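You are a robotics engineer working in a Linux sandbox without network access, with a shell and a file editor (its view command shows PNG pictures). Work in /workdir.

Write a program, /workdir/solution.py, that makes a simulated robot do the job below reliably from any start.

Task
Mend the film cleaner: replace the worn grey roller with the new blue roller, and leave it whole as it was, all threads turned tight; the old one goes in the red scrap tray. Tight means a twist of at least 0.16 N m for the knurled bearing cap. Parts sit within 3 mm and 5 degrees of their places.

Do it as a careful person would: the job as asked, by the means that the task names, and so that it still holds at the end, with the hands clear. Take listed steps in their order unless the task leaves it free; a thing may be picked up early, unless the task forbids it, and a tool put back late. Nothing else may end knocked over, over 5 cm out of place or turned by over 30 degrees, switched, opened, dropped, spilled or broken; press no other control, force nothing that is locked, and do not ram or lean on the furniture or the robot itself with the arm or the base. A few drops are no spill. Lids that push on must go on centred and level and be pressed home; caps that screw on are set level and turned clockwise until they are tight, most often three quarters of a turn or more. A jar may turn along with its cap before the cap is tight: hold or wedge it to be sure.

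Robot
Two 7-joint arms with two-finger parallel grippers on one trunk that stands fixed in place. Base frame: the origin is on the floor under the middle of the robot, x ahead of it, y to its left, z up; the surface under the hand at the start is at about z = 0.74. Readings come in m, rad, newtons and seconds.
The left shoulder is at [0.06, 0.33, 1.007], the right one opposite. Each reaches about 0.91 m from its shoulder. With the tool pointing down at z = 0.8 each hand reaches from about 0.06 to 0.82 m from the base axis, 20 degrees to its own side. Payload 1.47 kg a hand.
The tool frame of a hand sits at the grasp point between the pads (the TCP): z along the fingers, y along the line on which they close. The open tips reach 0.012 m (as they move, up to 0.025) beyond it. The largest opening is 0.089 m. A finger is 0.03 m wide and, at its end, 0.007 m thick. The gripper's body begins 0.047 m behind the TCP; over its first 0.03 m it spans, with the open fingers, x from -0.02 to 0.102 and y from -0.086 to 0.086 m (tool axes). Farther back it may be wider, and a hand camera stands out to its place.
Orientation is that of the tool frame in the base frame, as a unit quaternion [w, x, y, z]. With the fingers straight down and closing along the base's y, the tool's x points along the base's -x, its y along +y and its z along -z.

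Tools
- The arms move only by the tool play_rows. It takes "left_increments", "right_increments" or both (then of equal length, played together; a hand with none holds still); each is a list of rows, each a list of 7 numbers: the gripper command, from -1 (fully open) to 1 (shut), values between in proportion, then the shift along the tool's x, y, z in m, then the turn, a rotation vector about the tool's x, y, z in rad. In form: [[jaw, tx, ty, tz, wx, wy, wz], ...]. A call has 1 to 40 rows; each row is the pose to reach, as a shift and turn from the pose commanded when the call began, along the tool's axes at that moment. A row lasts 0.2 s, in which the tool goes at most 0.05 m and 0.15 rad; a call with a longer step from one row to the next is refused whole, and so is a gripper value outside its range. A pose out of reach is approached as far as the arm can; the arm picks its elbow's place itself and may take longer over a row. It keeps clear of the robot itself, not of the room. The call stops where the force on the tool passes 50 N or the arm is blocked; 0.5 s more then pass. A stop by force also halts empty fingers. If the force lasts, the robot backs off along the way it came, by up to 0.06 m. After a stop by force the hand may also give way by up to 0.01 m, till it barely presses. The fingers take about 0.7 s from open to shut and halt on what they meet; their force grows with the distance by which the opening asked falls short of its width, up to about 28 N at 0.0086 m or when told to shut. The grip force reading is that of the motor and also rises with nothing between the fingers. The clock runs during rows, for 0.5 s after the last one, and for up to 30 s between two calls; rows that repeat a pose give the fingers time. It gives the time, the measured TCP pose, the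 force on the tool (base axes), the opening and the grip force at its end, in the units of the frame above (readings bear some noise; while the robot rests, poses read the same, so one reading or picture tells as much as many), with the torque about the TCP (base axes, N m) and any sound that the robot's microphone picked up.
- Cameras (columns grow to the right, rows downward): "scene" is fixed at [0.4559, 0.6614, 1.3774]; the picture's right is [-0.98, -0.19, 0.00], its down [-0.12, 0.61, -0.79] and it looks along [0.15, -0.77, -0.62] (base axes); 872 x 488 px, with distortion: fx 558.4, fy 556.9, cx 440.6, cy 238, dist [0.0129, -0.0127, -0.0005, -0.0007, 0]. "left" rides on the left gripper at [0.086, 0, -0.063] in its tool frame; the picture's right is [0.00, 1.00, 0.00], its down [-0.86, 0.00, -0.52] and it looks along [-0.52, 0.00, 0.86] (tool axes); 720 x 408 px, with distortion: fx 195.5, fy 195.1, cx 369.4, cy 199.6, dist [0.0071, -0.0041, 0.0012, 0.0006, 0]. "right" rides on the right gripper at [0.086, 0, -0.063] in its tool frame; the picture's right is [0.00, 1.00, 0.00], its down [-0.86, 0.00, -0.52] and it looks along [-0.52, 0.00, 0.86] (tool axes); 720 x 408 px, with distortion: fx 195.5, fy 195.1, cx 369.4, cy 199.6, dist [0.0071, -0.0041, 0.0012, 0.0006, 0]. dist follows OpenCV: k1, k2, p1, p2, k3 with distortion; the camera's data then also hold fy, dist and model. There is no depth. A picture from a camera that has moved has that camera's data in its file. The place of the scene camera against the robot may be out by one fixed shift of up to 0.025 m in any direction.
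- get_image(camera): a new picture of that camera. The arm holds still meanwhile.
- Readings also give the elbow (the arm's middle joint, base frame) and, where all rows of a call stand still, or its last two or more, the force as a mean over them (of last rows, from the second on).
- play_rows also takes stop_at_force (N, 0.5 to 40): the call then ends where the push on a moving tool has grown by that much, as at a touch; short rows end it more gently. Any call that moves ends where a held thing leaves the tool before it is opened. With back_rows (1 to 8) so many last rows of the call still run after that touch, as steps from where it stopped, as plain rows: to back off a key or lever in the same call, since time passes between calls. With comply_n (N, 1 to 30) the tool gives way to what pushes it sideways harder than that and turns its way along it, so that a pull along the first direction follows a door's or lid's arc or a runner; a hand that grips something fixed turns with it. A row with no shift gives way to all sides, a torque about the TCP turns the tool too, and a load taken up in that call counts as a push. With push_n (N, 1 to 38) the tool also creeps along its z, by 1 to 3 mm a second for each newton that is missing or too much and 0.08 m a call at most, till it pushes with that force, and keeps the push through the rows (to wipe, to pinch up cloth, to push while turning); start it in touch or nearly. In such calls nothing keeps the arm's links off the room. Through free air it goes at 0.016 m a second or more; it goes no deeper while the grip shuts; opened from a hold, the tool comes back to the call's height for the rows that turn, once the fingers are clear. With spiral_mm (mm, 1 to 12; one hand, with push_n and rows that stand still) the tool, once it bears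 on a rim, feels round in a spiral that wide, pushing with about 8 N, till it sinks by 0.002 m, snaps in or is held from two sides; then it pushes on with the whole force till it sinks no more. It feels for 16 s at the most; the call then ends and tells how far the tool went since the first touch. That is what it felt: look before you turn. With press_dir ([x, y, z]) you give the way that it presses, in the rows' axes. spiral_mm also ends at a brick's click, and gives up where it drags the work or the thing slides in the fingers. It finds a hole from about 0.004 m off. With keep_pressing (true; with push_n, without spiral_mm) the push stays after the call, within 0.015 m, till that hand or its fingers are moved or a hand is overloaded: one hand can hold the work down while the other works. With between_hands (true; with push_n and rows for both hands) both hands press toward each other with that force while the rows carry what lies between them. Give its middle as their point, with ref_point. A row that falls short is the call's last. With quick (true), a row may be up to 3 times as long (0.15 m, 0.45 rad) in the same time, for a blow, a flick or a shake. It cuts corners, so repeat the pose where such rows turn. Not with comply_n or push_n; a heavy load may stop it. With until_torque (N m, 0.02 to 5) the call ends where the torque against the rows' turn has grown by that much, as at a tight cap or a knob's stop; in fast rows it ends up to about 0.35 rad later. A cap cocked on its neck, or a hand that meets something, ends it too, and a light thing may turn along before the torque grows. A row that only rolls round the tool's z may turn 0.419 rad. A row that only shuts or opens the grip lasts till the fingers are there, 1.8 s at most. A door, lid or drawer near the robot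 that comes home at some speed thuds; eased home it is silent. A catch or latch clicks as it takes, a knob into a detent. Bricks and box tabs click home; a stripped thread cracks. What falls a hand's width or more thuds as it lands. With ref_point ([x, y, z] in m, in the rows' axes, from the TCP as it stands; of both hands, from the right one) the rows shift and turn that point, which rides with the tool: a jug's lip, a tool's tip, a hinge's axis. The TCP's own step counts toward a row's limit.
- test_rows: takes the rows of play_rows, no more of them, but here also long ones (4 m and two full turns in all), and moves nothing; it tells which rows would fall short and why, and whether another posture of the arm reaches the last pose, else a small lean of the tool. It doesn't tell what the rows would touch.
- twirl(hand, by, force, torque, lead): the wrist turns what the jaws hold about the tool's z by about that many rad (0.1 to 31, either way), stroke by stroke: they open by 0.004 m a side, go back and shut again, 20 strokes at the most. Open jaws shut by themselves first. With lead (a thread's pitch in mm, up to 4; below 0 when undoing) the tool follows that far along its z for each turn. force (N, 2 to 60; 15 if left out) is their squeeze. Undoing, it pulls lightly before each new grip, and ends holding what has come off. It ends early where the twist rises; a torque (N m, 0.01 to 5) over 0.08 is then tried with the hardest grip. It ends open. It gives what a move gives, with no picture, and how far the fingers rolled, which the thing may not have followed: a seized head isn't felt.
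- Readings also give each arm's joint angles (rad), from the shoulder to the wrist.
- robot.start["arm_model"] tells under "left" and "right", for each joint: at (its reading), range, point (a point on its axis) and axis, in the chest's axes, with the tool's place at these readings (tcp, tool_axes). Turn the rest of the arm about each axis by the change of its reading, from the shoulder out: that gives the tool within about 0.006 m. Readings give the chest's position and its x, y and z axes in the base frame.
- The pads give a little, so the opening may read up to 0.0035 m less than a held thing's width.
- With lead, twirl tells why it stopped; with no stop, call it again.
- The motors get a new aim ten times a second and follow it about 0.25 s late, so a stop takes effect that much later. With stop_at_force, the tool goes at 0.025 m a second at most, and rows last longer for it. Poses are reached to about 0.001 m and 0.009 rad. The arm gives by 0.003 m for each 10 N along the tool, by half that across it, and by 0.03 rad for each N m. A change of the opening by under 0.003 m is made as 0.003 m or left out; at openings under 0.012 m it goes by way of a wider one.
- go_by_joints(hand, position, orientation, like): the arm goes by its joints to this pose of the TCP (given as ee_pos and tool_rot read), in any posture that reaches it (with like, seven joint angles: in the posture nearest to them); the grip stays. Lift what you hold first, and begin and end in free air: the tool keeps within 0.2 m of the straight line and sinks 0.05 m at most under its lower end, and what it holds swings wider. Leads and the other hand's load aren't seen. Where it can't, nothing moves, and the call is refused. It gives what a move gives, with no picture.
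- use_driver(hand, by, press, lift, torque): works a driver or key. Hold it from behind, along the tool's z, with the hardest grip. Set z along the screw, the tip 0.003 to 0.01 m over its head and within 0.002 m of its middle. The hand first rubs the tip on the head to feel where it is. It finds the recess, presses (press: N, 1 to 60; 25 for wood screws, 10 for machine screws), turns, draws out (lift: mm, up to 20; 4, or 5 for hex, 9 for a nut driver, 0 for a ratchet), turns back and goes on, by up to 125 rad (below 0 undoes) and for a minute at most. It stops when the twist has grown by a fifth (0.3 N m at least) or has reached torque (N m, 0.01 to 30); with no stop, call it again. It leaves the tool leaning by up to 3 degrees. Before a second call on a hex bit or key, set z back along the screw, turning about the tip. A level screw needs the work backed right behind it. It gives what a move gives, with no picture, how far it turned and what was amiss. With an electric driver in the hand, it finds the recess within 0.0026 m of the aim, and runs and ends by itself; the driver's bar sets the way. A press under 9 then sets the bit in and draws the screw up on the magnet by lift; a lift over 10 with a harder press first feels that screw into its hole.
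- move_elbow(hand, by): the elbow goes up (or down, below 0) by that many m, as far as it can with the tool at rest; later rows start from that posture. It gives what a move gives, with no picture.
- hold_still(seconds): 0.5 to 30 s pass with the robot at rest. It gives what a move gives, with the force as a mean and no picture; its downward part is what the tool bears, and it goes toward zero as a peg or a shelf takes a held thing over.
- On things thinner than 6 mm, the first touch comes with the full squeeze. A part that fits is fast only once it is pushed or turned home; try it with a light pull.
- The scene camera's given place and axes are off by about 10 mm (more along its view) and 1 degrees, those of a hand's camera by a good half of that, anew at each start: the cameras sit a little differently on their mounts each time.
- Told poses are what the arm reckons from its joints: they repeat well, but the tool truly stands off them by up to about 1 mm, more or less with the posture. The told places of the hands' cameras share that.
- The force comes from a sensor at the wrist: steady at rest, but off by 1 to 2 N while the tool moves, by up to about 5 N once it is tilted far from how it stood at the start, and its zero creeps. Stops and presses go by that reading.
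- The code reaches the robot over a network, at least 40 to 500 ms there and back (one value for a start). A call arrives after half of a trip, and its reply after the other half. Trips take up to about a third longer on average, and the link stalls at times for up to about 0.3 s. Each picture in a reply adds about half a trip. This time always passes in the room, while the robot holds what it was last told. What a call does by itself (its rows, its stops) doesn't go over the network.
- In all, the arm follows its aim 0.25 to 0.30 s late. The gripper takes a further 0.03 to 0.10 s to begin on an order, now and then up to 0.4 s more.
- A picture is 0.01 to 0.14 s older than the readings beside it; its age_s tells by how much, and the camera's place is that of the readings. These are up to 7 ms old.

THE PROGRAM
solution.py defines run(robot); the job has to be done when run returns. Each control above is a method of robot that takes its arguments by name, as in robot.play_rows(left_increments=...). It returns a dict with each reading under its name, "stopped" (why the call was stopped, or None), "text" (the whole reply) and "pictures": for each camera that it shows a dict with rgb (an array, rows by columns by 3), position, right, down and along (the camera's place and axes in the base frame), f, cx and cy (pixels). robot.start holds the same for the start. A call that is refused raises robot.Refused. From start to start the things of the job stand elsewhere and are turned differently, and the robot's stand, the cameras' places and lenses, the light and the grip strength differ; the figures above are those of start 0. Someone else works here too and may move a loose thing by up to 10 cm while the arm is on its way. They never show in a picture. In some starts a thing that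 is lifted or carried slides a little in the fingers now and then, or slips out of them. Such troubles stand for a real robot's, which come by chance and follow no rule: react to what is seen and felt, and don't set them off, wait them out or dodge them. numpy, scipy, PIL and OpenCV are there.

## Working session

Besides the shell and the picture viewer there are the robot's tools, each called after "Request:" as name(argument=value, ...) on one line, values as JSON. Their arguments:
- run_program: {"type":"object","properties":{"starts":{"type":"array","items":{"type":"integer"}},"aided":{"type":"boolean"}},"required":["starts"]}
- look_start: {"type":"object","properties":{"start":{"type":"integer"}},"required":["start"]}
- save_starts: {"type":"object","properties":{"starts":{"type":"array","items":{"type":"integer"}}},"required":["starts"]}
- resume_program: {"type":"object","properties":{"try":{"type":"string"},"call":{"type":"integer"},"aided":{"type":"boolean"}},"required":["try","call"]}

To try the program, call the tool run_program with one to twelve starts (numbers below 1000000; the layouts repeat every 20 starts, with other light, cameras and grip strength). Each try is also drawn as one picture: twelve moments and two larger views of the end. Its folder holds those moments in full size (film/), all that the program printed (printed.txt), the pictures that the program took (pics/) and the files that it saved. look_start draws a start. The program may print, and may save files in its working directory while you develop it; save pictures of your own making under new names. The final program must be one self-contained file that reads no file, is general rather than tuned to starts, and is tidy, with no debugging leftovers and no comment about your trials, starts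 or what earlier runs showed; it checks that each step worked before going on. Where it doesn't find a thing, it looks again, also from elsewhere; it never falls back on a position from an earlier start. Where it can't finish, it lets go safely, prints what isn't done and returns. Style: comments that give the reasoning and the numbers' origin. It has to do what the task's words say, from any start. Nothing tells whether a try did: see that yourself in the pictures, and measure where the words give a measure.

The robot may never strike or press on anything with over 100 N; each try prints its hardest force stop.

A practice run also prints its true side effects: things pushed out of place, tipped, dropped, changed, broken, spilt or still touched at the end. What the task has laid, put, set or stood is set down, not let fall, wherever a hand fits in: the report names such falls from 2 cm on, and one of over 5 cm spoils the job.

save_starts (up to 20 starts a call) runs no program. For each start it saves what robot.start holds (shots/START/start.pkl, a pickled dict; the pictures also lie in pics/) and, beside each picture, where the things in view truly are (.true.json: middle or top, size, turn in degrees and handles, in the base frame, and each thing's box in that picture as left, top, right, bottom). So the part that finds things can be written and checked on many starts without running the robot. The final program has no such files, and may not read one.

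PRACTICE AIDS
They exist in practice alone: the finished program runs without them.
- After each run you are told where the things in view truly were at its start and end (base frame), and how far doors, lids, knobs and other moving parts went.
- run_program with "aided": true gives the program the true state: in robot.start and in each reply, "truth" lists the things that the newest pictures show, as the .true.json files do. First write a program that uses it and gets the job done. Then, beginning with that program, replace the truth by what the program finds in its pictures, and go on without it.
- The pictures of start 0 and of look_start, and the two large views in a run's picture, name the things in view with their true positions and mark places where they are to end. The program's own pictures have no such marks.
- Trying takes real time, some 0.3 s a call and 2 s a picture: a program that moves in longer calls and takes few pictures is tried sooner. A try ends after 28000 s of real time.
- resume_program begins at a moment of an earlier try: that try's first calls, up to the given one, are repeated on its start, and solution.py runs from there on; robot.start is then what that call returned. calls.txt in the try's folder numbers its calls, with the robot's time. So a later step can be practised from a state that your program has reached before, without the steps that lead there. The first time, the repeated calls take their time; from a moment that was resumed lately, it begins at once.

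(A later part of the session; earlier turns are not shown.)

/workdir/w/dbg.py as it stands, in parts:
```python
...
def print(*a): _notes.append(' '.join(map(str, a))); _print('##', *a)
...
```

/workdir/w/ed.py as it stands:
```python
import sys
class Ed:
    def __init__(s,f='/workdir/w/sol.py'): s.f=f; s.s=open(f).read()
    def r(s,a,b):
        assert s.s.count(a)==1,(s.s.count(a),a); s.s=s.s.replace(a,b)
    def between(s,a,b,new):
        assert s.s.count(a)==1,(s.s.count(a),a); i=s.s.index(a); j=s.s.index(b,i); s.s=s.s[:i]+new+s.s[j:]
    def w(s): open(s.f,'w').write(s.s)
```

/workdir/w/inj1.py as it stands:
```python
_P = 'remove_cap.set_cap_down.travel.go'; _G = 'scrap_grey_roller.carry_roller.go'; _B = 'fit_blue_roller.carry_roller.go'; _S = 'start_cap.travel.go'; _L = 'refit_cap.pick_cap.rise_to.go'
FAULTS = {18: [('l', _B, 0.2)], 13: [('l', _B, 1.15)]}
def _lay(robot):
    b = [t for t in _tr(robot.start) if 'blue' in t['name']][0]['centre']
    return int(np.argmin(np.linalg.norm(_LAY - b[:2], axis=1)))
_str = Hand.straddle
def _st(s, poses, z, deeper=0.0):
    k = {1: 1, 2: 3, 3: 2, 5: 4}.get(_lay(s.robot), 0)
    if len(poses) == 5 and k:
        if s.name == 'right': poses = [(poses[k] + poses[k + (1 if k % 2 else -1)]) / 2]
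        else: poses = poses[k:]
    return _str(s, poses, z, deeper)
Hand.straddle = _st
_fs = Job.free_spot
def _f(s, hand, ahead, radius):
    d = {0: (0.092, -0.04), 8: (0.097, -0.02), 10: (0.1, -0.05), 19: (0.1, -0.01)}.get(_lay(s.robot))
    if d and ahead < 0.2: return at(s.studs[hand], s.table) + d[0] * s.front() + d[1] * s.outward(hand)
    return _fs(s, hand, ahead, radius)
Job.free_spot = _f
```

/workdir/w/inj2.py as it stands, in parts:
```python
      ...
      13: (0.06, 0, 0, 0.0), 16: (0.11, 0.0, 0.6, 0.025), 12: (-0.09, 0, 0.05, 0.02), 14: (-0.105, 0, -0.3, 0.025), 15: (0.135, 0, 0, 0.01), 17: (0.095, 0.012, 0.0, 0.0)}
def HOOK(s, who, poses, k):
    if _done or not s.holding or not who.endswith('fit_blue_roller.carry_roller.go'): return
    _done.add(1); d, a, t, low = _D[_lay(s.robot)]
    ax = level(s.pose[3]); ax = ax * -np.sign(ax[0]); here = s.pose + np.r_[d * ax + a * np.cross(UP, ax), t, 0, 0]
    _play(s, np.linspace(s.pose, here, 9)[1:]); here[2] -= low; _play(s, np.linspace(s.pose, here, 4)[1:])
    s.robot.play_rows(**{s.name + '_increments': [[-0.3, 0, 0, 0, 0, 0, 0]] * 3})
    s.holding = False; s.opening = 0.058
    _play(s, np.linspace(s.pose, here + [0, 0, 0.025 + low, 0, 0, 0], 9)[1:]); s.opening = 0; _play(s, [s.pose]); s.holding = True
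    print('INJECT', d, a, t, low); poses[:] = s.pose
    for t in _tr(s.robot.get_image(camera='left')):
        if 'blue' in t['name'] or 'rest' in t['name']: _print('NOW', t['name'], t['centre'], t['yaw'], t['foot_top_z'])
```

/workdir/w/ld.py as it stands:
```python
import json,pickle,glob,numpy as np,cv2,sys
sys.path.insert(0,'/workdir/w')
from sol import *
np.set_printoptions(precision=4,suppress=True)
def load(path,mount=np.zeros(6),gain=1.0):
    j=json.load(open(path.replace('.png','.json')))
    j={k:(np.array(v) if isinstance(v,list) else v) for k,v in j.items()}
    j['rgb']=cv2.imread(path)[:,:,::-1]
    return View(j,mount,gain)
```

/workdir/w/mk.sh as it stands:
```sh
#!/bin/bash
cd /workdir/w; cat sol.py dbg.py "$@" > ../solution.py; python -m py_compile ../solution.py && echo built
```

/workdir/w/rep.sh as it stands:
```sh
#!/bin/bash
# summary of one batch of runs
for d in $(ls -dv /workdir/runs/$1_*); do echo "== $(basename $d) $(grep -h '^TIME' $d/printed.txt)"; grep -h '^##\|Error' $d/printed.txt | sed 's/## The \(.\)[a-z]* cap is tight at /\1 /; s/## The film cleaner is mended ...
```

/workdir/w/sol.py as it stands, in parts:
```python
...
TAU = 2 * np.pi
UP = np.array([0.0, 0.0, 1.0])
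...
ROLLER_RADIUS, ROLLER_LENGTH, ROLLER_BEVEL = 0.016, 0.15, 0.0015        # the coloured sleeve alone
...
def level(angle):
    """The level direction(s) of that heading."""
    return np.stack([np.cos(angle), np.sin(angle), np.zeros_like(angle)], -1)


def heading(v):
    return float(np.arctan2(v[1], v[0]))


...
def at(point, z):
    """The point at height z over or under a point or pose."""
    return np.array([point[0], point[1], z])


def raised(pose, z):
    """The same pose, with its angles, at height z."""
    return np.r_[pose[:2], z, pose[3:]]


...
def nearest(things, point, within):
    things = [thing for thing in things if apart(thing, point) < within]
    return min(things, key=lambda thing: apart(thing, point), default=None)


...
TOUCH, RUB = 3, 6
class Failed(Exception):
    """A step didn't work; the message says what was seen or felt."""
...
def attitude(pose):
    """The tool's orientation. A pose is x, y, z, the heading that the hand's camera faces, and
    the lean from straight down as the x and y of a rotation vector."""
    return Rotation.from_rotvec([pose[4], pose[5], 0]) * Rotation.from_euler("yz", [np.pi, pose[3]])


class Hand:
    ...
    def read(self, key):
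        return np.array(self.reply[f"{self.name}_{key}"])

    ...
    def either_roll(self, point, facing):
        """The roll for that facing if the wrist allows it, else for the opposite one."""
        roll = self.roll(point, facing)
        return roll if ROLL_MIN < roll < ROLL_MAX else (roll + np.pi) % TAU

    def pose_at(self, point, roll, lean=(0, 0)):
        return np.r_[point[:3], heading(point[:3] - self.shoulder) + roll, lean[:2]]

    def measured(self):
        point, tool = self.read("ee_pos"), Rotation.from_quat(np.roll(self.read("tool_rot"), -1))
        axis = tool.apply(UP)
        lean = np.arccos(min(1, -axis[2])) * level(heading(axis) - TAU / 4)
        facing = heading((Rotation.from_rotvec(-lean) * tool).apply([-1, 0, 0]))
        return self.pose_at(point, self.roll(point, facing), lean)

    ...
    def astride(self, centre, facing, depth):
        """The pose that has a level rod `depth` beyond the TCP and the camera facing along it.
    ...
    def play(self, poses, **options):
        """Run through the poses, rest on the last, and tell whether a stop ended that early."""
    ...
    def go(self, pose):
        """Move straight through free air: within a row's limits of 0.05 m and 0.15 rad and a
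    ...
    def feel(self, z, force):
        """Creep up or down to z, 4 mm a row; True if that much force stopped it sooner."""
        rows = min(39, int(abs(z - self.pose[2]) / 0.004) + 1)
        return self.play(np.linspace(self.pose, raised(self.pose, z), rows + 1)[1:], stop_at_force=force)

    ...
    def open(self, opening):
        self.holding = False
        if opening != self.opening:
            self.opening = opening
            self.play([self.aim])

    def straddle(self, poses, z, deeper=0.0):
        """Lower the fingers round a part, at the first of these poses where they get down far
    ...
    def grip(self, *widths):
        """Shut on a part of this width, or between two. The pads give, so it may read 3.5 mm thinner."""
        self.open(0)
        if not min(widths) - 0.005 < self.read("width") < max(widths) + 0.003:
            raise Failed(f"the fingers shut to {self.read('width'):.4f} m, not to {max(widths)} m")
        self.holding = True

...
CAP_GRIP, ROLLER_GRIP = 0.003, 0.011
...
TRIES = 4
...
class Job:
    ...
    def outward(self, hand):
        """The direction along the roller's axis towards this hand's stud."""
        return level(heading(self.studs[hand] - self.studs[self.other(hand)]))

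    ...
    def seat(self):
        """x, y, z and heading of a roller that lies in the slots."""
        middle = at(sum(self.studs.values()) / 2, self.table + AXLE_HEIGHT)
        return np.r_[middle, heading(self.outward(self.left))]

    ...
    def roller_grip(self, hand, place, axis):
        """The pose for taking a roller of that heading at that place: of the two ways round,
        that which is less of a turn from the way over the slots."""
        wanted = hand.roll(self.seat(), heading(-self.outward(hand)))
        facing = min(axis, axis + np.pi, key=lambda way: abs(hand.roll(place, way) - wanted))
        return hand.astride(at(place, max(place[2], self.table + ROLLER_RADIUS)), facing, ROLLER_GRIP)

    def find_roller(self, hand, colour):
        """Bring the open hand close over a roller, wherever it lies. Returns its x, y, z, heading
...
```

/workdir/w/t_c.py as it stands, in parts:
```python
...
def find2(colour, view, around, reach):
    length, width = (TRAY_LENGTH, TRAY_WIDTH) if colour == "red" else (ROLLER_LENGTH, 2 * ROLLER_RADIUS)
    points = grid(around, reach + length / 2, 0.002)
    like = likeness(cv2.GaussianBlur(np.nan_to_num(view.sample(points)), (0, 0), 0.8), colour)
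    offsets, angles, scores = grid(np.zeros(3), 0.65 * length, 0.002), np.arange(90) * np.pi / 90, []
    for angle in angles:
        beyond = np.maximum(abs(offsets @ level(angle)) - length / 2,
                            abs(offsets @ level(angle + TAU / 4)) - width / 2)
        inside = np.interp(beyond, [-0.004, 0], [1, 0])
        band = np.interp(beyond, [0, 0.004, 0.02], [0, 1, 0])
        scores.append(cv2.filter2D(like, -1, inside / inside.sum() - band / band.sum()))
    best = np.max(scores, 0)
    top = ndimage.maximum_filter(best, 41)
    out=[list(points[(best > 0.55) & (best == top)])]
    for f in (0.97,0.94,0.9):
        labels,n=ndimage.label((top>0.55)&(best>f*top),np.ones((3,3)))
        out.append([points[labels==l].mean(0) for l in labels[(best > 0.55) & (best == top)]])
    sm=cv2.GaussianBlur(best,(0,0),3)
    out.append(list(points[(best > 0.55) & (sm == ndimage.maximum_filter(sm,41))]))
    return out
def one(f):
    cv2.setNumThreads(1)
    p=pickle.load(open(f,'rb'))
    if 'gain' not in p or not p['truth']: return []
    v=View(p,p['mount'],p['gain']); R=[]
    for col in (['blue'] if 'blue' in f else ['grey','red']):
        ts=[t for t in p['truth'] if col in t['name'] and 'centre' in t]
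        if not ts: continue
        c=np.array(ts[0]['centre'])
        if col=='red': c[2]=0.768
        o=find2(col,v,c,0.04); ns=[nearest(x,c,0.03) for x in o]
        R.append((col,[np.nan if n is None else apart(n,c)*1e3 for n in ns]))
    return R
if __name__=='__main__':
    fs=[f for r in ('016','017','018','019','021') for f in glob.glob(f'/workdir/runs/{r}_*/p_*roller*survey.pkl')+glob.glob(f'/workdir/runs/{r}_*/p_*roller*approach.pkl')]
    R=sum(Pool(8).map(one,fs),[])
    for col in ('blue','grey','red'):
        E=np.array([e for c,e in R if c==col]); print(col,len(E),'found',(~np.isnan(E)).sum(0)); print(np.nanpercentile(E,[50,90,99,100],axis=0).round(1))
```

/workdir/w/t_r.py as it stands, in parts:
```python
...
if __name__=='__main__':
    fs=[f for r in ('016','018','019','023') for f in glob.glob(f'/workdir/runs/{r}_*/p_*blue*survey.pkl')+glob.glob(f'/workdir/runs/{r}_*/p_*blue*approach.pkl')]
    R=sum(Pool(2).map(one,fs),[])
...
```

View /tmp/m.png

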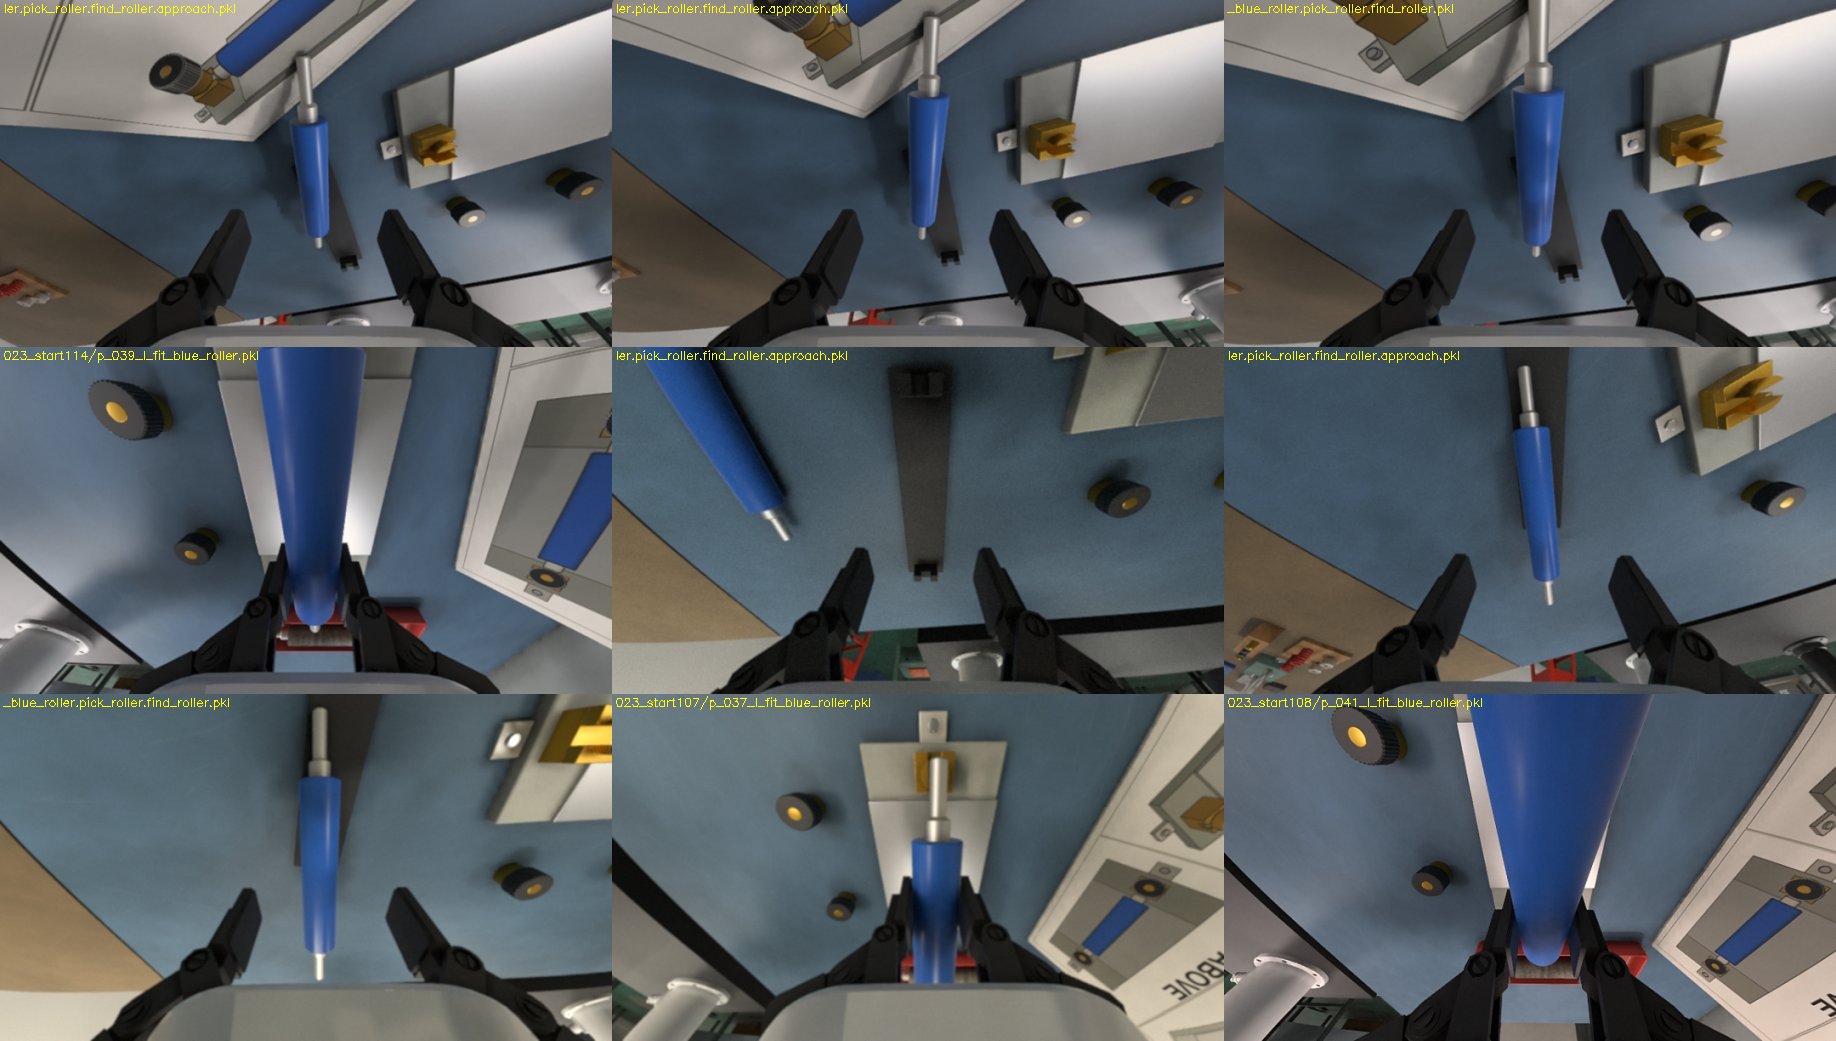

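```bash
cd /workdir/w; python - <<'EOF'
s=open('t_c.py').read()
a=s.index("    for f in (0.97"); b=s.index("    return out")
s=s[:a]+'''    for k in (1,2,4):
        sm=best-k*np.linalg.norm((points-view.eye)[...,:2],axis=-1)
        out.append(list(points[(best > 0.55) & (sm == ndimage.maximum_filter(sm,41))]))
'''+s[b:]
s=s.replace("('016','017','018','019','021')","('016','018','019','023')").replace("['grey','red']","['grey']").replace("R.append((col,[","R.append((col+('S' if 'survey' in f else 'A'),[").replace("('blue','grey','red')","('blueS','blueA','greyS','greyA')").replace("nearest(x,c,0.03)","nearest(x,c,0.04)").replace('[50,90,99,100]','[50,75,90,97,100]').replace('Pool(8)','Pool(2)')
open('t_c.py','w').write(s)
EOF
time python t_c.py;  for f in ../runs/01[68]_*/printed.txt; do echo -n "${f:8:11} "; grep ' r .*pick_roller.grip' $f | tail -n +2 | sed -E "s|^.*open \[([^]]*)\].* w ([0-9.]+).*IH| \1 \2|" | tr '\n' ';'; echo; done | cut -c1-200
```

```text
blueS 237 found [220 219 218 216]
[[ 2.8  2.8  2.   2. ]
 [ 4.5  4.5  2.8  2.8]
 [ 8.2  6.5  5.8  4.5]
 [19.6 23.7 21.1 19.4]
 [34.9 39.4 39.4 36.1]]
blueA 144 found [136 137 137 136]
[[ 4.   2.8  2.   2. ]
 [ 4.5  4.5  2.8  2.8]
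 [12.5  4.5  5.1  4.5]
 [34.   9.9  8.2 10.1]
 [36.7 18.4 20.  18.4]]
greyS 229 found [193 187 184 181]
[[ 2.8  2.   2.   2. ]
 [ 4.5  4.   2.8  6.3]
 [14.1  6.3 13.4 16.1]
 [16.9 17.8 25.1 26.4]
 [30.  38.  38.1 40. ]]
greyA 90 found [77 77 78 76]
[[ 2.   2.   2.   6.2]
 [10.   4.   4.  16. ]
 [14.9 12.4 14.6 18.1]
 [18.1 16.1 17.4 23. ]
 [22.8 16.1 26.  36. ]]
016_start33   0.5789 -0.2021  0.7774  1.5369 0.0313 [ 4.9 -0.3 -0.6] y-92 t38 z0.778;
016_start34   0.5309 -0.036   0.7843  1.4973 0.0316 [ 2.9 -0.3 12.3] y-94 t7 z0.772;
016_start35   0.5864 -0.0915  0.776   1.5722 0.0312 [ 7.5  0.4 -5. ] y-90 t12 z0.781;
016_start38  0.5337 0.067  0.7814 1.5765 0.0316 [28.  -0.1  8.4] y-89 t15 z0.773;
016_start39   0.5735 -0.2702  0.7936  1.568  0.0312 [-0.2 -0.5  9.6] y-90 t8 z0.784;
016_start40   0.4799 -0.1111  0.7729  1.8134 0.0317 [ 4.  -0.1  9.9] y-76 t112 z0.763;
016_start41   0.5348 -0.0221  0.7858  1.568  0.0317 [-1.  -0.2 13.8] y-90 t7 z0.772;
016_start42   0.6363 -0.0765  0.7709  1.568  0.0313 [ 2.5  0.3 -8.1] y-90 t10 z0.779;
016_start43  0.6364 0.0403 0.7852 1.5708 0.0319 [ 4.3  0.4 13.2] y-90 t1 z0.772; 0.6368 0.0421 0.7851 1.568  0.0315 [ 4.2  0.8 13.1] y-90 t4 z0.772;
016_start45   0.5331 -0.1728  0.7942  1.5722 0.0315 [ 0.2  0.1 10.2] y-90 t22 z0.784;
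016_start46  0.4965 0.145  0.7652 1.5623 0.0315 [ 5.  -0.5  9.2] y-91 t26 z0.756;
016_start47   0.586  -0.2209  0.7849  1.5651 0.0314 [0.1 0.  0.9] y-91 t22 z0.784;
018_start60 
018_start65   0.603  -0.2319  0.7695  2.3386 0.0331 [ -4.8  -0.5 -14.5] y-46 t9 z0.784;
018_start66 
018_start67   0.6594 -0.2208  0.7841  1.5708 0.0312 [-0.8  0.4  0.1] y-90 t8 z0.784;
018_start73   0.5947 -0.0628  0.7863  1.5369 0.0315 [ 4.2 -0.5 14.3] y-92 t53 z0.772;
018_start74   0.6053 -0.2711  0.7697  2.8646 0.0314 [6.  0.3 9.7] y-15 t16 z0.76;
018_start75   0.5872 -0.1505  0.7764  1.6047 0.0312 [-0.6  1.2 -7.6] y-88 t7 z0.784;
018_start78   0.5349 -0.0035  0.7798  1.5708 0.0312 [ 5.5 -1.1  0.8] y-90 t23 z0.779;
018_start79   0.5369 -0.0627  0.7814  1.5694 0.0317 [-1.7 -0.1  9.4] y-90 t7 z0.772;
018_start84   0.6369 -0.1053  0.7806  1.5708 0.0315 [-23.3  -0.1   7.6] y-90 t15 z0.773;
018_start89   0.538  -0.2347  0.7952  1.568  0.0316 [-5.7  0.  16.2] y-90 t24 z0.779;
018_start96   0.5756 -0.117   0.7861  1.5736 0.0311 [-0.   0.6  2.1] y-90 t8 z0.784;
real	1m1.673s
user	1m58.354s
sys	0m2.084s
```

```bash
cd /workdir/w; sed "s/\['grey'\]/['red']/; s/('blueS','blueA','greyS','greyA')/('redS','redA')/; s/p_\*roller\*survey/p_*grey*survey/; s/p_\*roller\*approach/p_*scrap_grey_roller/" t_c.py > t_c2.py; python t_c2.py; grep -h -B3 'grey roller is caught' ../runs/01*/printed.txt | cut -c1-220
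```

```text
redS 229 found [227 225 225 221]
[[ 2.   2.   2.   2.8]
 [ 2.8  2.8  2.8  4. ]
 [ 4.5  4.5  4.5  4.5]
 [ 6.5  6.6  8.2  8.3]
 [26.1 20.1 26.1 38.2]]
redA 48 found [48 48 48 48]
[[4.  4.  4.  4. ]
 [4.  4.  4.  4. ]
 [4.5 4.5 4.5 4.5]
 [4.5 4.5 4.5 4.5]
 [6.3 6.3 6.3 6.3]]
t250 r y_roller.pick_roller.straddle.feel [ 0.5799 -0.0153  0.7843  1.5736] e [-0.7  0.2 -0.1] [-2  0  0] F [ 0.3 -0.6  0.1] T [0.07 0.06 0.  ] w 0.0536 j [0.5 0.7 0.  2.1]  IH [-0.3 -0.1 11.3] y-90 t4 z0.773
t252 r _grey_roller.pick_roller.grip.open [ 0.5807 -0.0158  0.7848  1.5736] e [ 0.4 -0.4  0.4] [-1  0 -3] F [ 2.9 -0.6  0.9] T [ 0.09  0.   -0.13] w 0.0316 j [0.5 0.7 0.  2.1]  IH [ 0.2  0.7 11.8] y-90 t4 z0.773
t254 r scrap_grey_roller.pick_roller.feel [ 0.5807 -0.0169  0.7909  1.5736] e [  0.4  -1.5 -37.5] [-1  1 -1] F [ 3.3 -0.7 -1.4] T [ 0.19  0.06 -0.07] w 0.0316 j [0.5 0.7 0.  2.1] : the force on the tool changed IH [ 0.1 
## Trying to lay the grey roller in the tray: the grey roller is caught on something.
```

```bash
cd /workdir/w; python - <<'EOF'
from ed import Ed
e=Ed()
e.r('''AXLE_LENGTH = 0.238
''','')
e.r('''    peaks = (best > 0.55) & (best == ndimage.maximum_filter(best, 41))
''','''    # What stands over the grid looks stretched away from the camera, so of nearly equal matches
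    # the nearest is right: each centimetre of distance costs 0.01.
    rank = best - np.linalg.norm((points - view.eye)[..., :2], axis=-1)
    peaks = (best > 0.55) & (rank == ndimage.maximum_filter(rank, 41))
''')
e.r('''    the picture, which holds however much of its middle the fingers hide."""''','''    the picture, which holds however much of its middle the fingers hide. A slope within the
    picture's error of 0.04 rad is told as 0."""''')
e.r('''    return np.r_[guess[:4], 0] + fit.x * doubt if np.mean(abs(fit.fun)) < 2 else None      # pixels
''','''    roller = np.r_[guess[:4], 0] + fit.x * doubt
    roller[4] *= abs(roller[4]) > 0.04
    return roller if np.mean(abs(fit.fun)) < 2 else None        # pixels
''')
e.between('''    def astride(self, centre, facing, depth):''','''            # Leaning lowers''','''    def astride(self, centre, facing, depth, slope=0.0):
        """The pose that is square to a rod, with that `depth` beyond the TCP and the camera
        facing along it. Far out, the hand leans round the rod to reach it."""
        roll = self.either_roll(centre, facing)
        for angle in sorted(np.linspace(-0.4, 0.4, 41), key=abs):
            pose = self.pose_at(centre, roll, angle * level(facing) + slope * level(facing - TAU / 4))
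''')
e.r('''        astray = np.linalg.norm(error[:3]) > 0.008 or np.linalg.norm(error[3:]) > 0.06      # more than it gives
''','''        astray = np.linalg.norm(error[:3]) > 0.02 or np.linalg.norm(error[3:]) > 0.06       # more than it gives
''')
e.between('''        """Make up for an error of the reckoning''','''    def rise_to''','''        """Make up for an error of the reckoning, which a push leaves at up to a centimetre."""
        if np.linalg.norm((self.measured() - self.pose)[:3]) > 0.002:       # twice the arm's accuracy
            self.aim = self.measured()
            self.play([self.pose])
            if np.linalg.norm((self.measured() - self.pose)[:3]) > 0.008:
                raise Failed(f"the {self.name} hand can't get to its pose")

''')
e.r('''    def screw(self, angle''','''    def lift(self, z):
        """Raise a roller to z. Its 2.4 N and its rubbing in two slots add up, and a jolt may stop
        the hand even so. It is caught only if the pull lasts 5 mm higher, which would make 16 N."""
        while self.pose[2] < z and self.feel(z, 2 * RUB):
            self.play([raised(self.pose, self.pose[2] + 0.005)])
            if self.read("ft_force")[2] < -2 * RUB:
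                raise Failed("the roller is caught on something")

    def screw(self, angle''')
e.between('''    def roller_grip(self''','''    def find_roller''','''    def roller_grip(self, hand, place, axis, slope=0.0):
        """The pose for taking a roller of that heading and slope at that place: of the two ways
        round, that which is less of a turn from the way over the slots."""
        wanted = hand.roll(self.seat(), heading(-self.outward(hand)))
        facing, slope = min((axis, slope), (axis + np.pi, -slope),
                            key=lambda way: abs(hand.roll(place, way[0]) - wanted))
        return hand.astride(at(place, max(place[2], self.table + ROLLER_RADIUS)), facing, ROLLER_GRIP, slope)

''')
e.between('''        """Take a roller and lift it.''','''    def carry_roller''','''        """Take a roller, lift it and hold it level. Returns how far its middle lies from the
        fingers the way the camera faces, which is 0 unless something was in their way there."""
        roller, doubt = self.find_roller(hand, colour)
        middle, axis, slope = roller[:3], roller[3], roller[4]
        # Where something lies against or under its middle, the fingers may fit in farther along
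        # (as far as leaves both its ends in the picture), or with one of them close by its side.
        shift, snags = 0.028, self.snags.setdefault(colour, [])
        offsets = np.array([(0, 0), *product((shift, -shift), (0, 0.009, -0.009))])
        places = sorted(middle + offsets @ [level(axis) + slope * UP, level(axis + TAU / 4)],
                        key=lambda place: nearest(snags, place, shift) is not None)
        hand.straddle([self.roller_grip(hand, place, axis, slope) for place in places], self.clear_z, doubt)
        hand.grip(2 * ROLLER_RADIUS)
        off_middle = (middle - hand.pose[:3]) @ attitude(hand.pose).apply([-1, 0, 0])
        hand.lift(max(self.carry_z - 0.005, hand.pose[2] + 0.02))       # it hangs 5 mm less deep than a cap
        if hand.read("width") > 2 * ROLLER_RADIUS + 0.0005:             # by itself it reads just under its size
            snags.append(hand.pose)
            raise Failed(f"something else comes up with the {colour} roller")
        if slope:
            hand.level_out(roller)
        return off_middle

''')
e.r('''    def screw(self, angle''','''    def level_out(self, roller):
        """Lean until the held roller, of that heading and slope, is level."""
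        self.go(self.pose + np.r_[np.zeros(4), roller[4] * level(roller[3] + TAU / 4)[:2]])

    def screw(self, angle''')
e.r('''            if abs(roller[4]) > 0.04:       # it has tipped in the fingers, by more than the picture errs
                hand.go(hand.pose - np.r_[np.zeros(4), roller[4] * side[:2]])
''','''            if roller[4]:                   # it has tipped in the fingers
                hand.level_out(roller)
''')
e.r('''        side = np.cross(outward, UP)
''','')
e.r('''np.sign(hand.read("torque") @ side) * outward''','''np.sign(hand.read("torque") @ np.cross(outward, UP)) * outward''')
e.r('''so 2 mm of height shift it by 2.6 mm."""''','''so 2.5 mm of height shift it by 3.2 mm."""''')
e.r('''place, 0.0028) is not None''','''place, 0.0032) is not None''')
e.r('''TRIES = 4
''','''TRIES = 6
''')
e.r('''        for _ in range(2 * TRIES):''','''        for _ in range(TRIES):''')
e.w()
EOF
grep -n TRIES sol.py; python - <<'EOF'
from ld import *
# sign check: the tool's -x must run along a rod that rises along `facing`
f,s=0.7,0.25
pose=np.r_[0,0,0,f,(s*level(f-TAU/4))[:2]]
print(attitude(pose).apply([-1,0,0]), np.cos(s)*level(f)+np.sin(s)*UP)
EOF
```

```text
549:TRIES = 6
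638:        for _ in range(TRIES):
955:        for _ in range(TRIES):
999:        for _ in range(TRIES):
1033:        for _ in range(TRIES):
[0.7411 0.6242 0.2474] [0.7411 0.6242 0.2474]
```

```bash
cd /workdir/w; sed -n '1,/^_P = /p' inj1.py > inj1a.py; cat >> inj1a.py <<'EOF'
FAULTS = {l: [('r', _G, f)] for l, f in zip([0, 1, 2, 7, 8, 11, 12, 13, 14, 15, 16, 17], [1.55, 1.65, 1.73, 1.8, 1.7, 1.6, 1.75, 1.5, 1.82, 1.68, 1.45, 1.78])}
_H1 = HOOK
EOF
sed 's/_done/_done2/g; s/^def HOOK(s, who, poses, k):/def HOOK(s, who, poses, k):\n    _H1(s, who, poses, k)/' inj2.py > inj2a.py; ./mk.sh inj0.py inj1a.py inj2a.py
```

```text
built
```

Request:
run_program(starts=[120,121,122,127,128,131,132,133,134,135,136,137], aided=true)

```text
start 120: the program ran to its end; ended at 608 s after 322 calls; force stops 0; side effects: none; picture: runs/024_start120/film.png
truly, at the start (base frame, m): new blue roller middle [0.609, 0.217, 0.764], turned -33.0 degrees; knurled bearing cap middle [0.58, 0.09, 0.794], turned -90.0 degrees; knurled bearing cap middle [0.58, -0.12, 0.794], turned -90.0 degrees; worn grey roller middle [0.58, -0.015, 0.773], turned -90.0 degrees; red scrap tray top [0.61, -0.27, 0.744], turned 180.0 degrees; red scrap tray middle [0.61, -0.27, 0.754], turned 180.0 degrees; roller rest middle [0.609, 0.218, 0.753], turned -33.0 degrees
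truly, at the end (base frame, m): new blue roller middle [0.58, -0.015, 0.773], turned -90.0 degrees; knurled bearing cap middle [0.58, 0.09, 0.794], turned 59.0 degrees; knurled bearing cap middle [0.58, -0.12, 0.794], turned -37.0 degrees; worn grey roller middle [0.616, -0.274, 0.76], turned 0.0 degrees; red scrap tray top [0.612, -0.271, 0.744], turned -180.0 degrees; red scrap tray middle [0.612, -0.271, 0.754], turned -180.0 degrees; roller rest middle [0.609, 0.216, 0.753], turned -33.0 degrees

start 121: the program ran to its end; ended at 704 s after 328 calls; force stops 0; side effects: none; picture: runs/024_start121/film.png
truly, at the start (base frame, m): new blue roller middle [0.618, 0.289, 0.764], turned 24.0 degrees; knurled bearing cap middle [0.58, 0.14, 0.794], turned -90.0 degrees; knurled bearing cap middle [0.58, -0.07, 0.794], turned -90.0 degrees; worn grey roller middle [0.58, 0.035, 0.773], turned -90.0 degrees; red scrap tray top [0.61, -0.22, 0.744], turned 180.0 degrees; red scrap tray middle [0.61, -0.22, 0.754], turned 180.0 degrees; roller rest middle [0.618, 0.29, 0.753], turned 24.0 degrees
truly, at the end (base frame, m): new blue roller middle [0.58, 0.035, 0.773], turned 90.0 degrees; knurled bearing cap middle [0.58, 0.14, 0.794], turned 4.0 degrees; knurled bearing cap middle [0.58, -0.07, 0.794], turned 8.0 degrees; worn grey roller middle [0.617, -0.224, 0.76], turned 0.0 degrees; red scrap tray top [0.612, -0.22, 0.744], turned -180.0 degrees; roller rest middle [0.617, 0.29, 0.753], turned 24.0 degrees; red scrap tray middle [0.612, -0.22, 0.754], turned -180.0 degrees

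start 122: the program ran to its end; ended at 698 s after 318 calls; force stops 0; side effects: none; picture: runs/024_start122/film.png
truly, at the start (base frame, m): new blue roller middle [0.675, 0.31, 0.764], turned 9.0 degrees; knurled bearing cap middle [0.68, 0.19, 0.794], turned -90.0 degrees; knurled bearing cap middle [0.68, -0.02, 0.794], turned -90.0 degrees; worn grey roller middle [0.68, 0.085, 0.773], turned -90.0 degrees; red scrap tray top [0.71, -0.17, 0.744], turned 180.0 degrees; roller rest middle [0.674, 0.311, 0.753], turned 9.0 degrees; red scrap tray middle [0.71, -0.17, 0.754], turned 180.0 degrees
truly, at the end (base frame, m): new blue roller middle [0.68, 0.086, 0.773], turned 90.0 degrees; knurled bearing cap middle [0.68, 0.19, 0.794], turned 10.0 degrees; knurled bearing cap middle [0.68, -0.02, 0.794], turned 9.0 degrees; worn grey roller middle [0.716, -0.173, 0.76], turned 0.0 degrees; red scrap tray top [0.71, -0.17, 0.744], turned -180.0 degrees; roller rest middle [0.674, 0.312, 0.753], turned 9.0 degrees; red scrap tray middle [0.71, -0.17, 0.754], turned -180.0 degrees

start 127: the program ran to its end; ended at 633 s after 314 calls; force stops 0; side effects: none; picture: runs/024_start127/film.png
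truly, at the start (base frame, m): new blue roller middle [0.636, 0.309, 0.764], turned -12.0 degrees; knurled bearing cap middle [0.63, 0.14, 0.794], turned -90.0 degrees; knurled bearing cap middle [0.63, -0.07, 0.794], turned -90.0 degrees; worn grey roller middle [0.63, 0.035, 0.773], turned -90.0 degrees; red scrap tray top [0.66, -0.22, 0.744], turned 180.0 degrees; red scrap tray middle [0.66, -0.22, 0.754], turned 180.0 degrees; roller rest middle [0.636, 0.31, 0.753], turned -12.0 degrees
truly, at the end (base frame, m): new blue roller middle [0.63, 0.036, 0.773], turned 90.0 degrees; knurled bearing cap middle [0.63, 0.14, 0.794], turned 11.0 degrees; knurled bearing cap middle [0.63, -0.07, 0.794], turned 4.0 degrees; worn grey roller middle [0.659, -0.224, 0.76], turned 0.0 degrees; red scrap tray top [0.663, -0.22, 0.744], turned 180.0 degrees; roller rest middle [0.636, 0.311, 0.753], turned -13.0 degrees; red scrap tray middle [0.663, -0.22, 0.754], turned 180.0 degrees

start 128: the program ran to its end; ended at 676 s after 340 calls; force stops 0; side effects: none; picture: runs/024_start128/film.png
truly, at the start (base frame, m): new blue roller middle [0.614, 0.26, 0.764], turned 22.0 degrees; knurled bearing cap middle [0.58, 0.09, 0.794], turned -90.0 degrees; knurled bearing cap middle [0.58, -0.12, 0.794], turned -90.0 degrees; worn grey roller middle [0.58, -0.015, 0.773], turned -90.0 degrees; red scrap tray top [0.61, -0.27, 0.744], turned 180.0 degrees; red scrap tray middle [0.61, -0.27, 0.754], turned 180.0 degrees; roller rest middle [0.614, 0.261, 0.753], turned 22.0 degrees
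truly, at the end (base frame, m): new blue roller middle [0.58, -0.015, 0.773], turned 90.0 degrees; knurled bearing cap middle [0.58, 0.09, 0.794], turned 55.0 degrees; knurled bearing cap middle [0.58, -0.12, 0.794], turned -56.0 degrees; worn grey roller middle [0.616, -0.274, 0.76], turned 0.0 degrees; red scrap tray top [0.61, -0.27, 0.744], turned -180.0 degrees; red scrap tray middle [0.61, -0.27, 0.754], turned -180.0 degrees; roller rest middle [0.614, 0.261, 0.753], turned 22.0 degrees

start 131: the program ran to its end; ended at 653 s after 312 calls; force stops 0; side effects: none; picture: runs/024_start131/film.png
truly, at the start (base frame, m): new blue roller middle [0.643, 0.278, 0.764], turned -32.0 degrees; knurled bearing cap middle [0.58, 0.14, 0.794], turned -90.0 degrees; knurled bearing cap middle [0.58, -0.07, 0.794], turned -90.0 degrees; worn grey roller middle [0.58, 0.035, 0.773], turned -90.0 degrees; red scrap tray top [0.61, -0.22, 0.744], turned 180.0 degrees; red scrap tray middle [0.61, -0.22, 0.754], turned 180.0 degrees; roller rest middle [0.643, 0.279, 0.753], turned -32.0 degrees
truly, at the end (base frame, m): new blue roller middle [0.58, 0.034, 0.773], turned 90.0 degrees; knurled bearing cap middle [0.58, 0.14, 0.794], turned 12.0 degrees; knurled bearing cap middle [0.58, -0.07, 0.794], turned 8.0 degrees; worn grey roller middle [0.617, -0.223, 0.76], turned 0.0 degrees; red scrap tray top [0.611, -0.221, 0.744], turned -180.0 degrees; roller rest middle [0.645, 0.278, 0.753], turned -32.0 degrees; red scrap tray middle [0.611, -0.221, 0.754], turned -180.0 degrees

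start 132: the program ran to its end; ended at 665 s after 332 calls; force stops 0; side effects: none; picture: runs/024_start132/film.png
truly, at the start (base frame, m): new blue roller middle [0.514, 0.394, 0.764], turned -7.0 degrees; knurled bearing cap middle [0.63, 0.24, 0.794], turned -90.0 degrees; knurled bearing cap middle [0.63, 0.03, 0.794], turned -90.0 degrees; worn grey roller middle [0.63, 0.135, 0.773], turned -90.0 degrees; red scrap tray top [0.66, -0.12, 0.744], turned 180.0 degrees; red scrap tray middle [0.66, -0.12, 0.754], turned 180.0 degrees; roller rest middle [0.514, 0.396, 0.753], turned -7.0 degrees
truly, at the end (base frame, m): new blue roller middle [0.63, 0.134, 0.773], turned 90.0 degrees; knurled bearing cap middle [0.63, 0.24, 0.794], turned 14.0 degrees; knurled bearing cap middle [0.63, 0.03, 0.794], turned 15.0 degrees; worn grey roller middle [0.666, -0.122, 0.76], turned 0.0 degrees; red scrap tray top [0.66, -0.12, 0.744], turned 180.0 degrees; roller rest middle [0.513, 0.396, 0.753], turned -7.0 degrees; leaflet middle [0.859, 0.202, 0.873], turned -106.0 degrees; red scrap tray middle [0.66, -0.12, 0.754], turned 180.0 degrees

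start 133: the program ran to its end; ended at 661 s after 314 calls; force stops 0; side effects: none; picture: runs/024_start133/film.png
truly, at the start (base frame, m): new blue roller middle [0.633, 0.189, 0.764], turned 32.0 degrees; knurled bearing cap middle [0.63, 0.04, 0.794], turned -90.0 degrees; knurled bearing cap middle [0.63, -0.17, 0.794], turned -90.0 degrees; worn grey roller middle [0.63, -0.065, 0.773], turned -90.0 degrees; red scrap tray top [0.66, -0.32, 0.744], turned 180.0 degrees; roller rest middle [0.633, 0.19, 0.753], turned 32.0 degrees; red scrap tray middle [0.66, -0.32, 0.754], turned 180.0 degrees
truly, at the end (base frame, m): new blue roller middle [0.63, -0.066, 0.773], turned 90.0 degrees; knurled bearing cap middle [0.63, 0.04, 0.794], turned 6.0 degrees; knurled bearing cap middle [0.63, -0.17, 0.794], turned 7.0 degrees; worn grey roller middle [0.667, -0.324, 0.76], turned 0.0 degrees; red scrap tray top [0.661, -0.321, 0.744], turned -180.0 degrees; red scrap tray middle [0.661, -0.321, 0.754], turned -180.0 degrees; roller rest middle [0.633, 0.191, 0.753], turned 32.0 degrees

start 134: the program ran to its end; ended at 596 s after 312 calls; force stops 0; side effects: none; picture: runs/024_start134/film.png
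truly, at the start (base frame, m): new blue roller middle [0.485, 0.228, 0.764], turned -3.0 degrees; knurled bearing cap middle [0.58, 0.09, 0.794], turned -90.0 degrees; knurled bearing cap middle [0.58, -0.12, 0.794], turned -90.0 degrees; worn grey roller middle [0.58, -0.015, 0.773], turned -90.0 degrees; red scrap tray top [0.61, -0.27, 0.744], turned 180.0 degrees; roller rest middle [0.485, 0.229, 0.753], turned -3.0 degrees; red scrap tray middle [0.61, -0.27, 0.754], turned 180.0 degrees; leaflet middle [0.801, 0.097, 0.873], turned -74.0 degrees
truly, at the end (base frame, m): new blue roller middle [0.58, -0.016, 0.773], turned 90.0 degrees; knurled bearing cap middle [0.58, 0.09, 0.794], turned 10.0 degrees; knurled bearing cap middle [0.58, -0.12, 0.794], turned 8.0 degrees; worn grey roller middle [0.612, -0.273, 0.76], turned 0.0 degrees; red scrap tray top [0.611, -0.27, 0.744], turned 180.0 degrees; red scrap tray middle [0.611, -0.27, 0.754], turned 180.0 degrees; roller rest middle [0.484, 0.23, 0.753], turned -3.0 degrees

start 135: the program ran to its end; ended at 632 s after 313 calls; force stops 0; side effects: none; picture: runs/024_start135/film.png
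truly, at the start (base frame, m): new blue roller middle [0.605, 0.278, 0.764], turned -11.0 degrees; knurled bearing cap middle [0.63, 0.19, 0.794], turned -90.0 degrees; knurled bearing cap middle [0.63, -0.02, 0.794], turned -90.0 degrees; worn grey roller middle [0.63, 0.085, 0.773], turned -90.0 degrees; red scrap tray top [0.66, -0.17, 0.744], turned 180.0 degrees; red scrap tray middle [0.66, -0.17, 0.754], turned 180.0 degrees; roller rest middle [0.606, 0.28, 0.753], turned -11.0 degrees
truly, at the end (base frame, m): new blue roller middle [0.63, 0.086, 0.773], turned 90.0 degrees; knurled bearing cap middle [0.63, 0.19, 0.794], turned 11.0 degrees; knurled bearing cap middle [0.63, -0.02, 0.794], turned 10.0 degrees; worn grey roller middle [0.665, -0.174, 0.76], turned 0.0 degrees; red scrap tray top [0.661, -0.171, 0.744], turned -180.0 degrees; roller rest middle [0.606, 0.281, 0.753], turned -11.0 degrees; red scrap tray middle [0.661, -0.171, 0.754], turned -180.0 degrees

start 136: the program ran to its end; ended at 697 s after 351 calls; force stops 0; side effects: none; picture: runs/024_start136/film.png
truly, at the start (base frame, m): new blue roller middle [0.618, 0.389, 0.764], turned -33.0 degrees; knurled bearing cap middle [0.58, 0.24, 0.794], turned -90.0 degrees; knurled bearing cap middle [0.58, 0.03, 0.794], turned -90.0 degrees; worn grey roller middle [0.58, 0.135, 0.773], turned -90.0 degrees; red scrap tray top [0.61, -0.12, 0.744], turned 180.0 degrees; red scrap tray middle [0.61, -0.12, 0.754], turned 180.0 degrees; roller rest middle [0.619, 0.39, 0.753], turned -33.0 degrees
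truly, at the end (base frame, m): new blue roller middle [0.58, 0.134, 0.773], turned 90.0 degrees; knurled bearing cap middle [0.58, 0.24, 0.794], turned 12.0 degrees; knurled bearing cap middle [0.58, 0.03, 0.794], turned 10.0 degrees; worn grey roller middle [0.608, -0.122, 0.76], turned 0.0 degrees; red scrap tray top [0.607, -0.122, 0.744], turned -179.0 degrees; roller rest middle [0.621, 0.386, 0.753], turned -33.0 degrees; leaflet middle [0.889, 0.253, 0.873], turned -83.0 degrees; red scrap tray middle [0.607, -0.122, 0.754], turned -179.0 degrees

start 137: the program ran to its end; ended at 590 s after 311 calls; force stops 0; side effects: none; picture: runs/024_start137/film.png
truly, at the start (base frame, m): new blue roller middle [0.573, 0.23, 0.764], turned -30.0 degrees; knurled bearing cap middle [0.63, 0.09, 0.794], turned -90.0 degrees; knurled bearing cap middle [0.63, -0.12, 0.794], turned -90.0 degrees; worn grey roller middle [0.63, -0.015, 0.773], turned -90.0 degrees; red scrap tray top [0.66, -0.27, 0.744], turned 180.0 degrees; roller rest middle [0.574, 0.231, 0.753], turned -30.0 degrees
truly, at the end (base frame, m): new blue roller middle [0.63, -0.016, 0.773], turned 90.0 degrees; knurled bearing cap middle [0.63, 0.09, 0.794], turned 10.0 degrees; knurled bearing cap middle [0.63, -0.12, 0.794], turned 9.0 degrees; worn grey roller middle [0.659, -0.273, 0.76], turned 0.0 degrees; red scrap tray top [0.662, -0.27, 0.744], turned 180.0 degrees; red scrap tray middle [0.662, -0.27, 0.754], turned 180.0 degrees; roller rest middle [0.573, 0.231, 0.753], turned -30.0 degrees
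```

```bash
cd /workdir/w; cp old/sol_v4.py ../solution.py; ./rep.sh 024 | sed 's/## Trying to [a-z ]*: the part slipped out of the fingers./slip/g'
```

```text
== 024_start120 TIME 607.9
## INJECT r scrap_grey_roller.carry_roller.go 0.55|slip|## INJECT 0.085 0.0 0.0 0.0|slip|l 0.24|r 0.30|OK|
== 024_start121 TIME 703.9
## INJECT r scrap_grey_roller.carry_roller.go 0.6499999999999999|slip|## INJECT 0.088 0.002 0.16 0.02|slip|l 0.25|r 0.28|OK|
== 024_start122 TIME 697.0
## INJECT r scrap_grey_roller.carry_roller.go 0.73|slip|## INJECT 0.105 0 0 0.025|slip|l 0.29|r 0.26|OK|
== 024_start127 TIME 632.5
## INJECT r scrap_grey_roller.carry_roller.go 0.8|slip|## INJECT 0.1 0.0 0.2 0.02|slip|l 0.26|r 0.29|OK|
== 024_start128 TIME 676.0
## INJECT r scrap_grey_roller.carry_roller.go 0.7|slip|## INJECT 0.12 0.0 -0.1 0.02|slip|## Trying to fit the blue roller: the blue roller isn't seen in the fingers.|l 0.26|r 0.28|OK|
== 024_start131 TIME 652.5
## INJECT r scrap_grey_roller.carry_roller.go 0.6000000000000001|slip|## INJECT 0.075 0.003 0.1 0.0|slip|l 0.25|r 0.29|OK|
== 024_start132 TIME 664.4
## INJECT r scrap_grey_roller.carry_roller.go 0.75|slip|## INJECT -0.09 0 0.05 0.02|slip|## Trying to fit the blue roller: the blue roller isn't seen in the fingers.|l 0.27|r 0.27|OK|
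== 024_start133 TIME 660.3
## INJECT r scrap_grey_roller.carry_roller.go 0.5|slip|## INJECT 0.06 0 0 0.0|slip|l 0.32|r 0.27|OK|
== 024_start134 TIME 595.5
## INJECT r scrap_grey_roller.carry_roller.go 0.8200000000000001|slip|## INJECT -0.105 0 -0.3 0.025|slip|l 0.26|r 0.28|OK|
== 024_start135 TIME 631.9
## INJECT r scrap_grey_roller.carry_roller.go 0.6799999999999999|slip|## INJECT 0.135 0 0 0.01|slip|l 0.25|r 0.28|OK|
== 024_start136 TIME 696.8
## INJECT r scrap_grey_roller.carry_roller.go 0.44999999999999996|slip|## INJECT 0.11 0.0 0.6 0.025|slip|slip|l 0.31|r 0.27|OK|
== 024_start137 TIME 590.3
## INJECT r scrap_grey_roller.carry_roller.go 0.78|slip|## INJECT 0.095 0.012 0.0 0.0|slip|l 0.27|r 0.27|OK|
```

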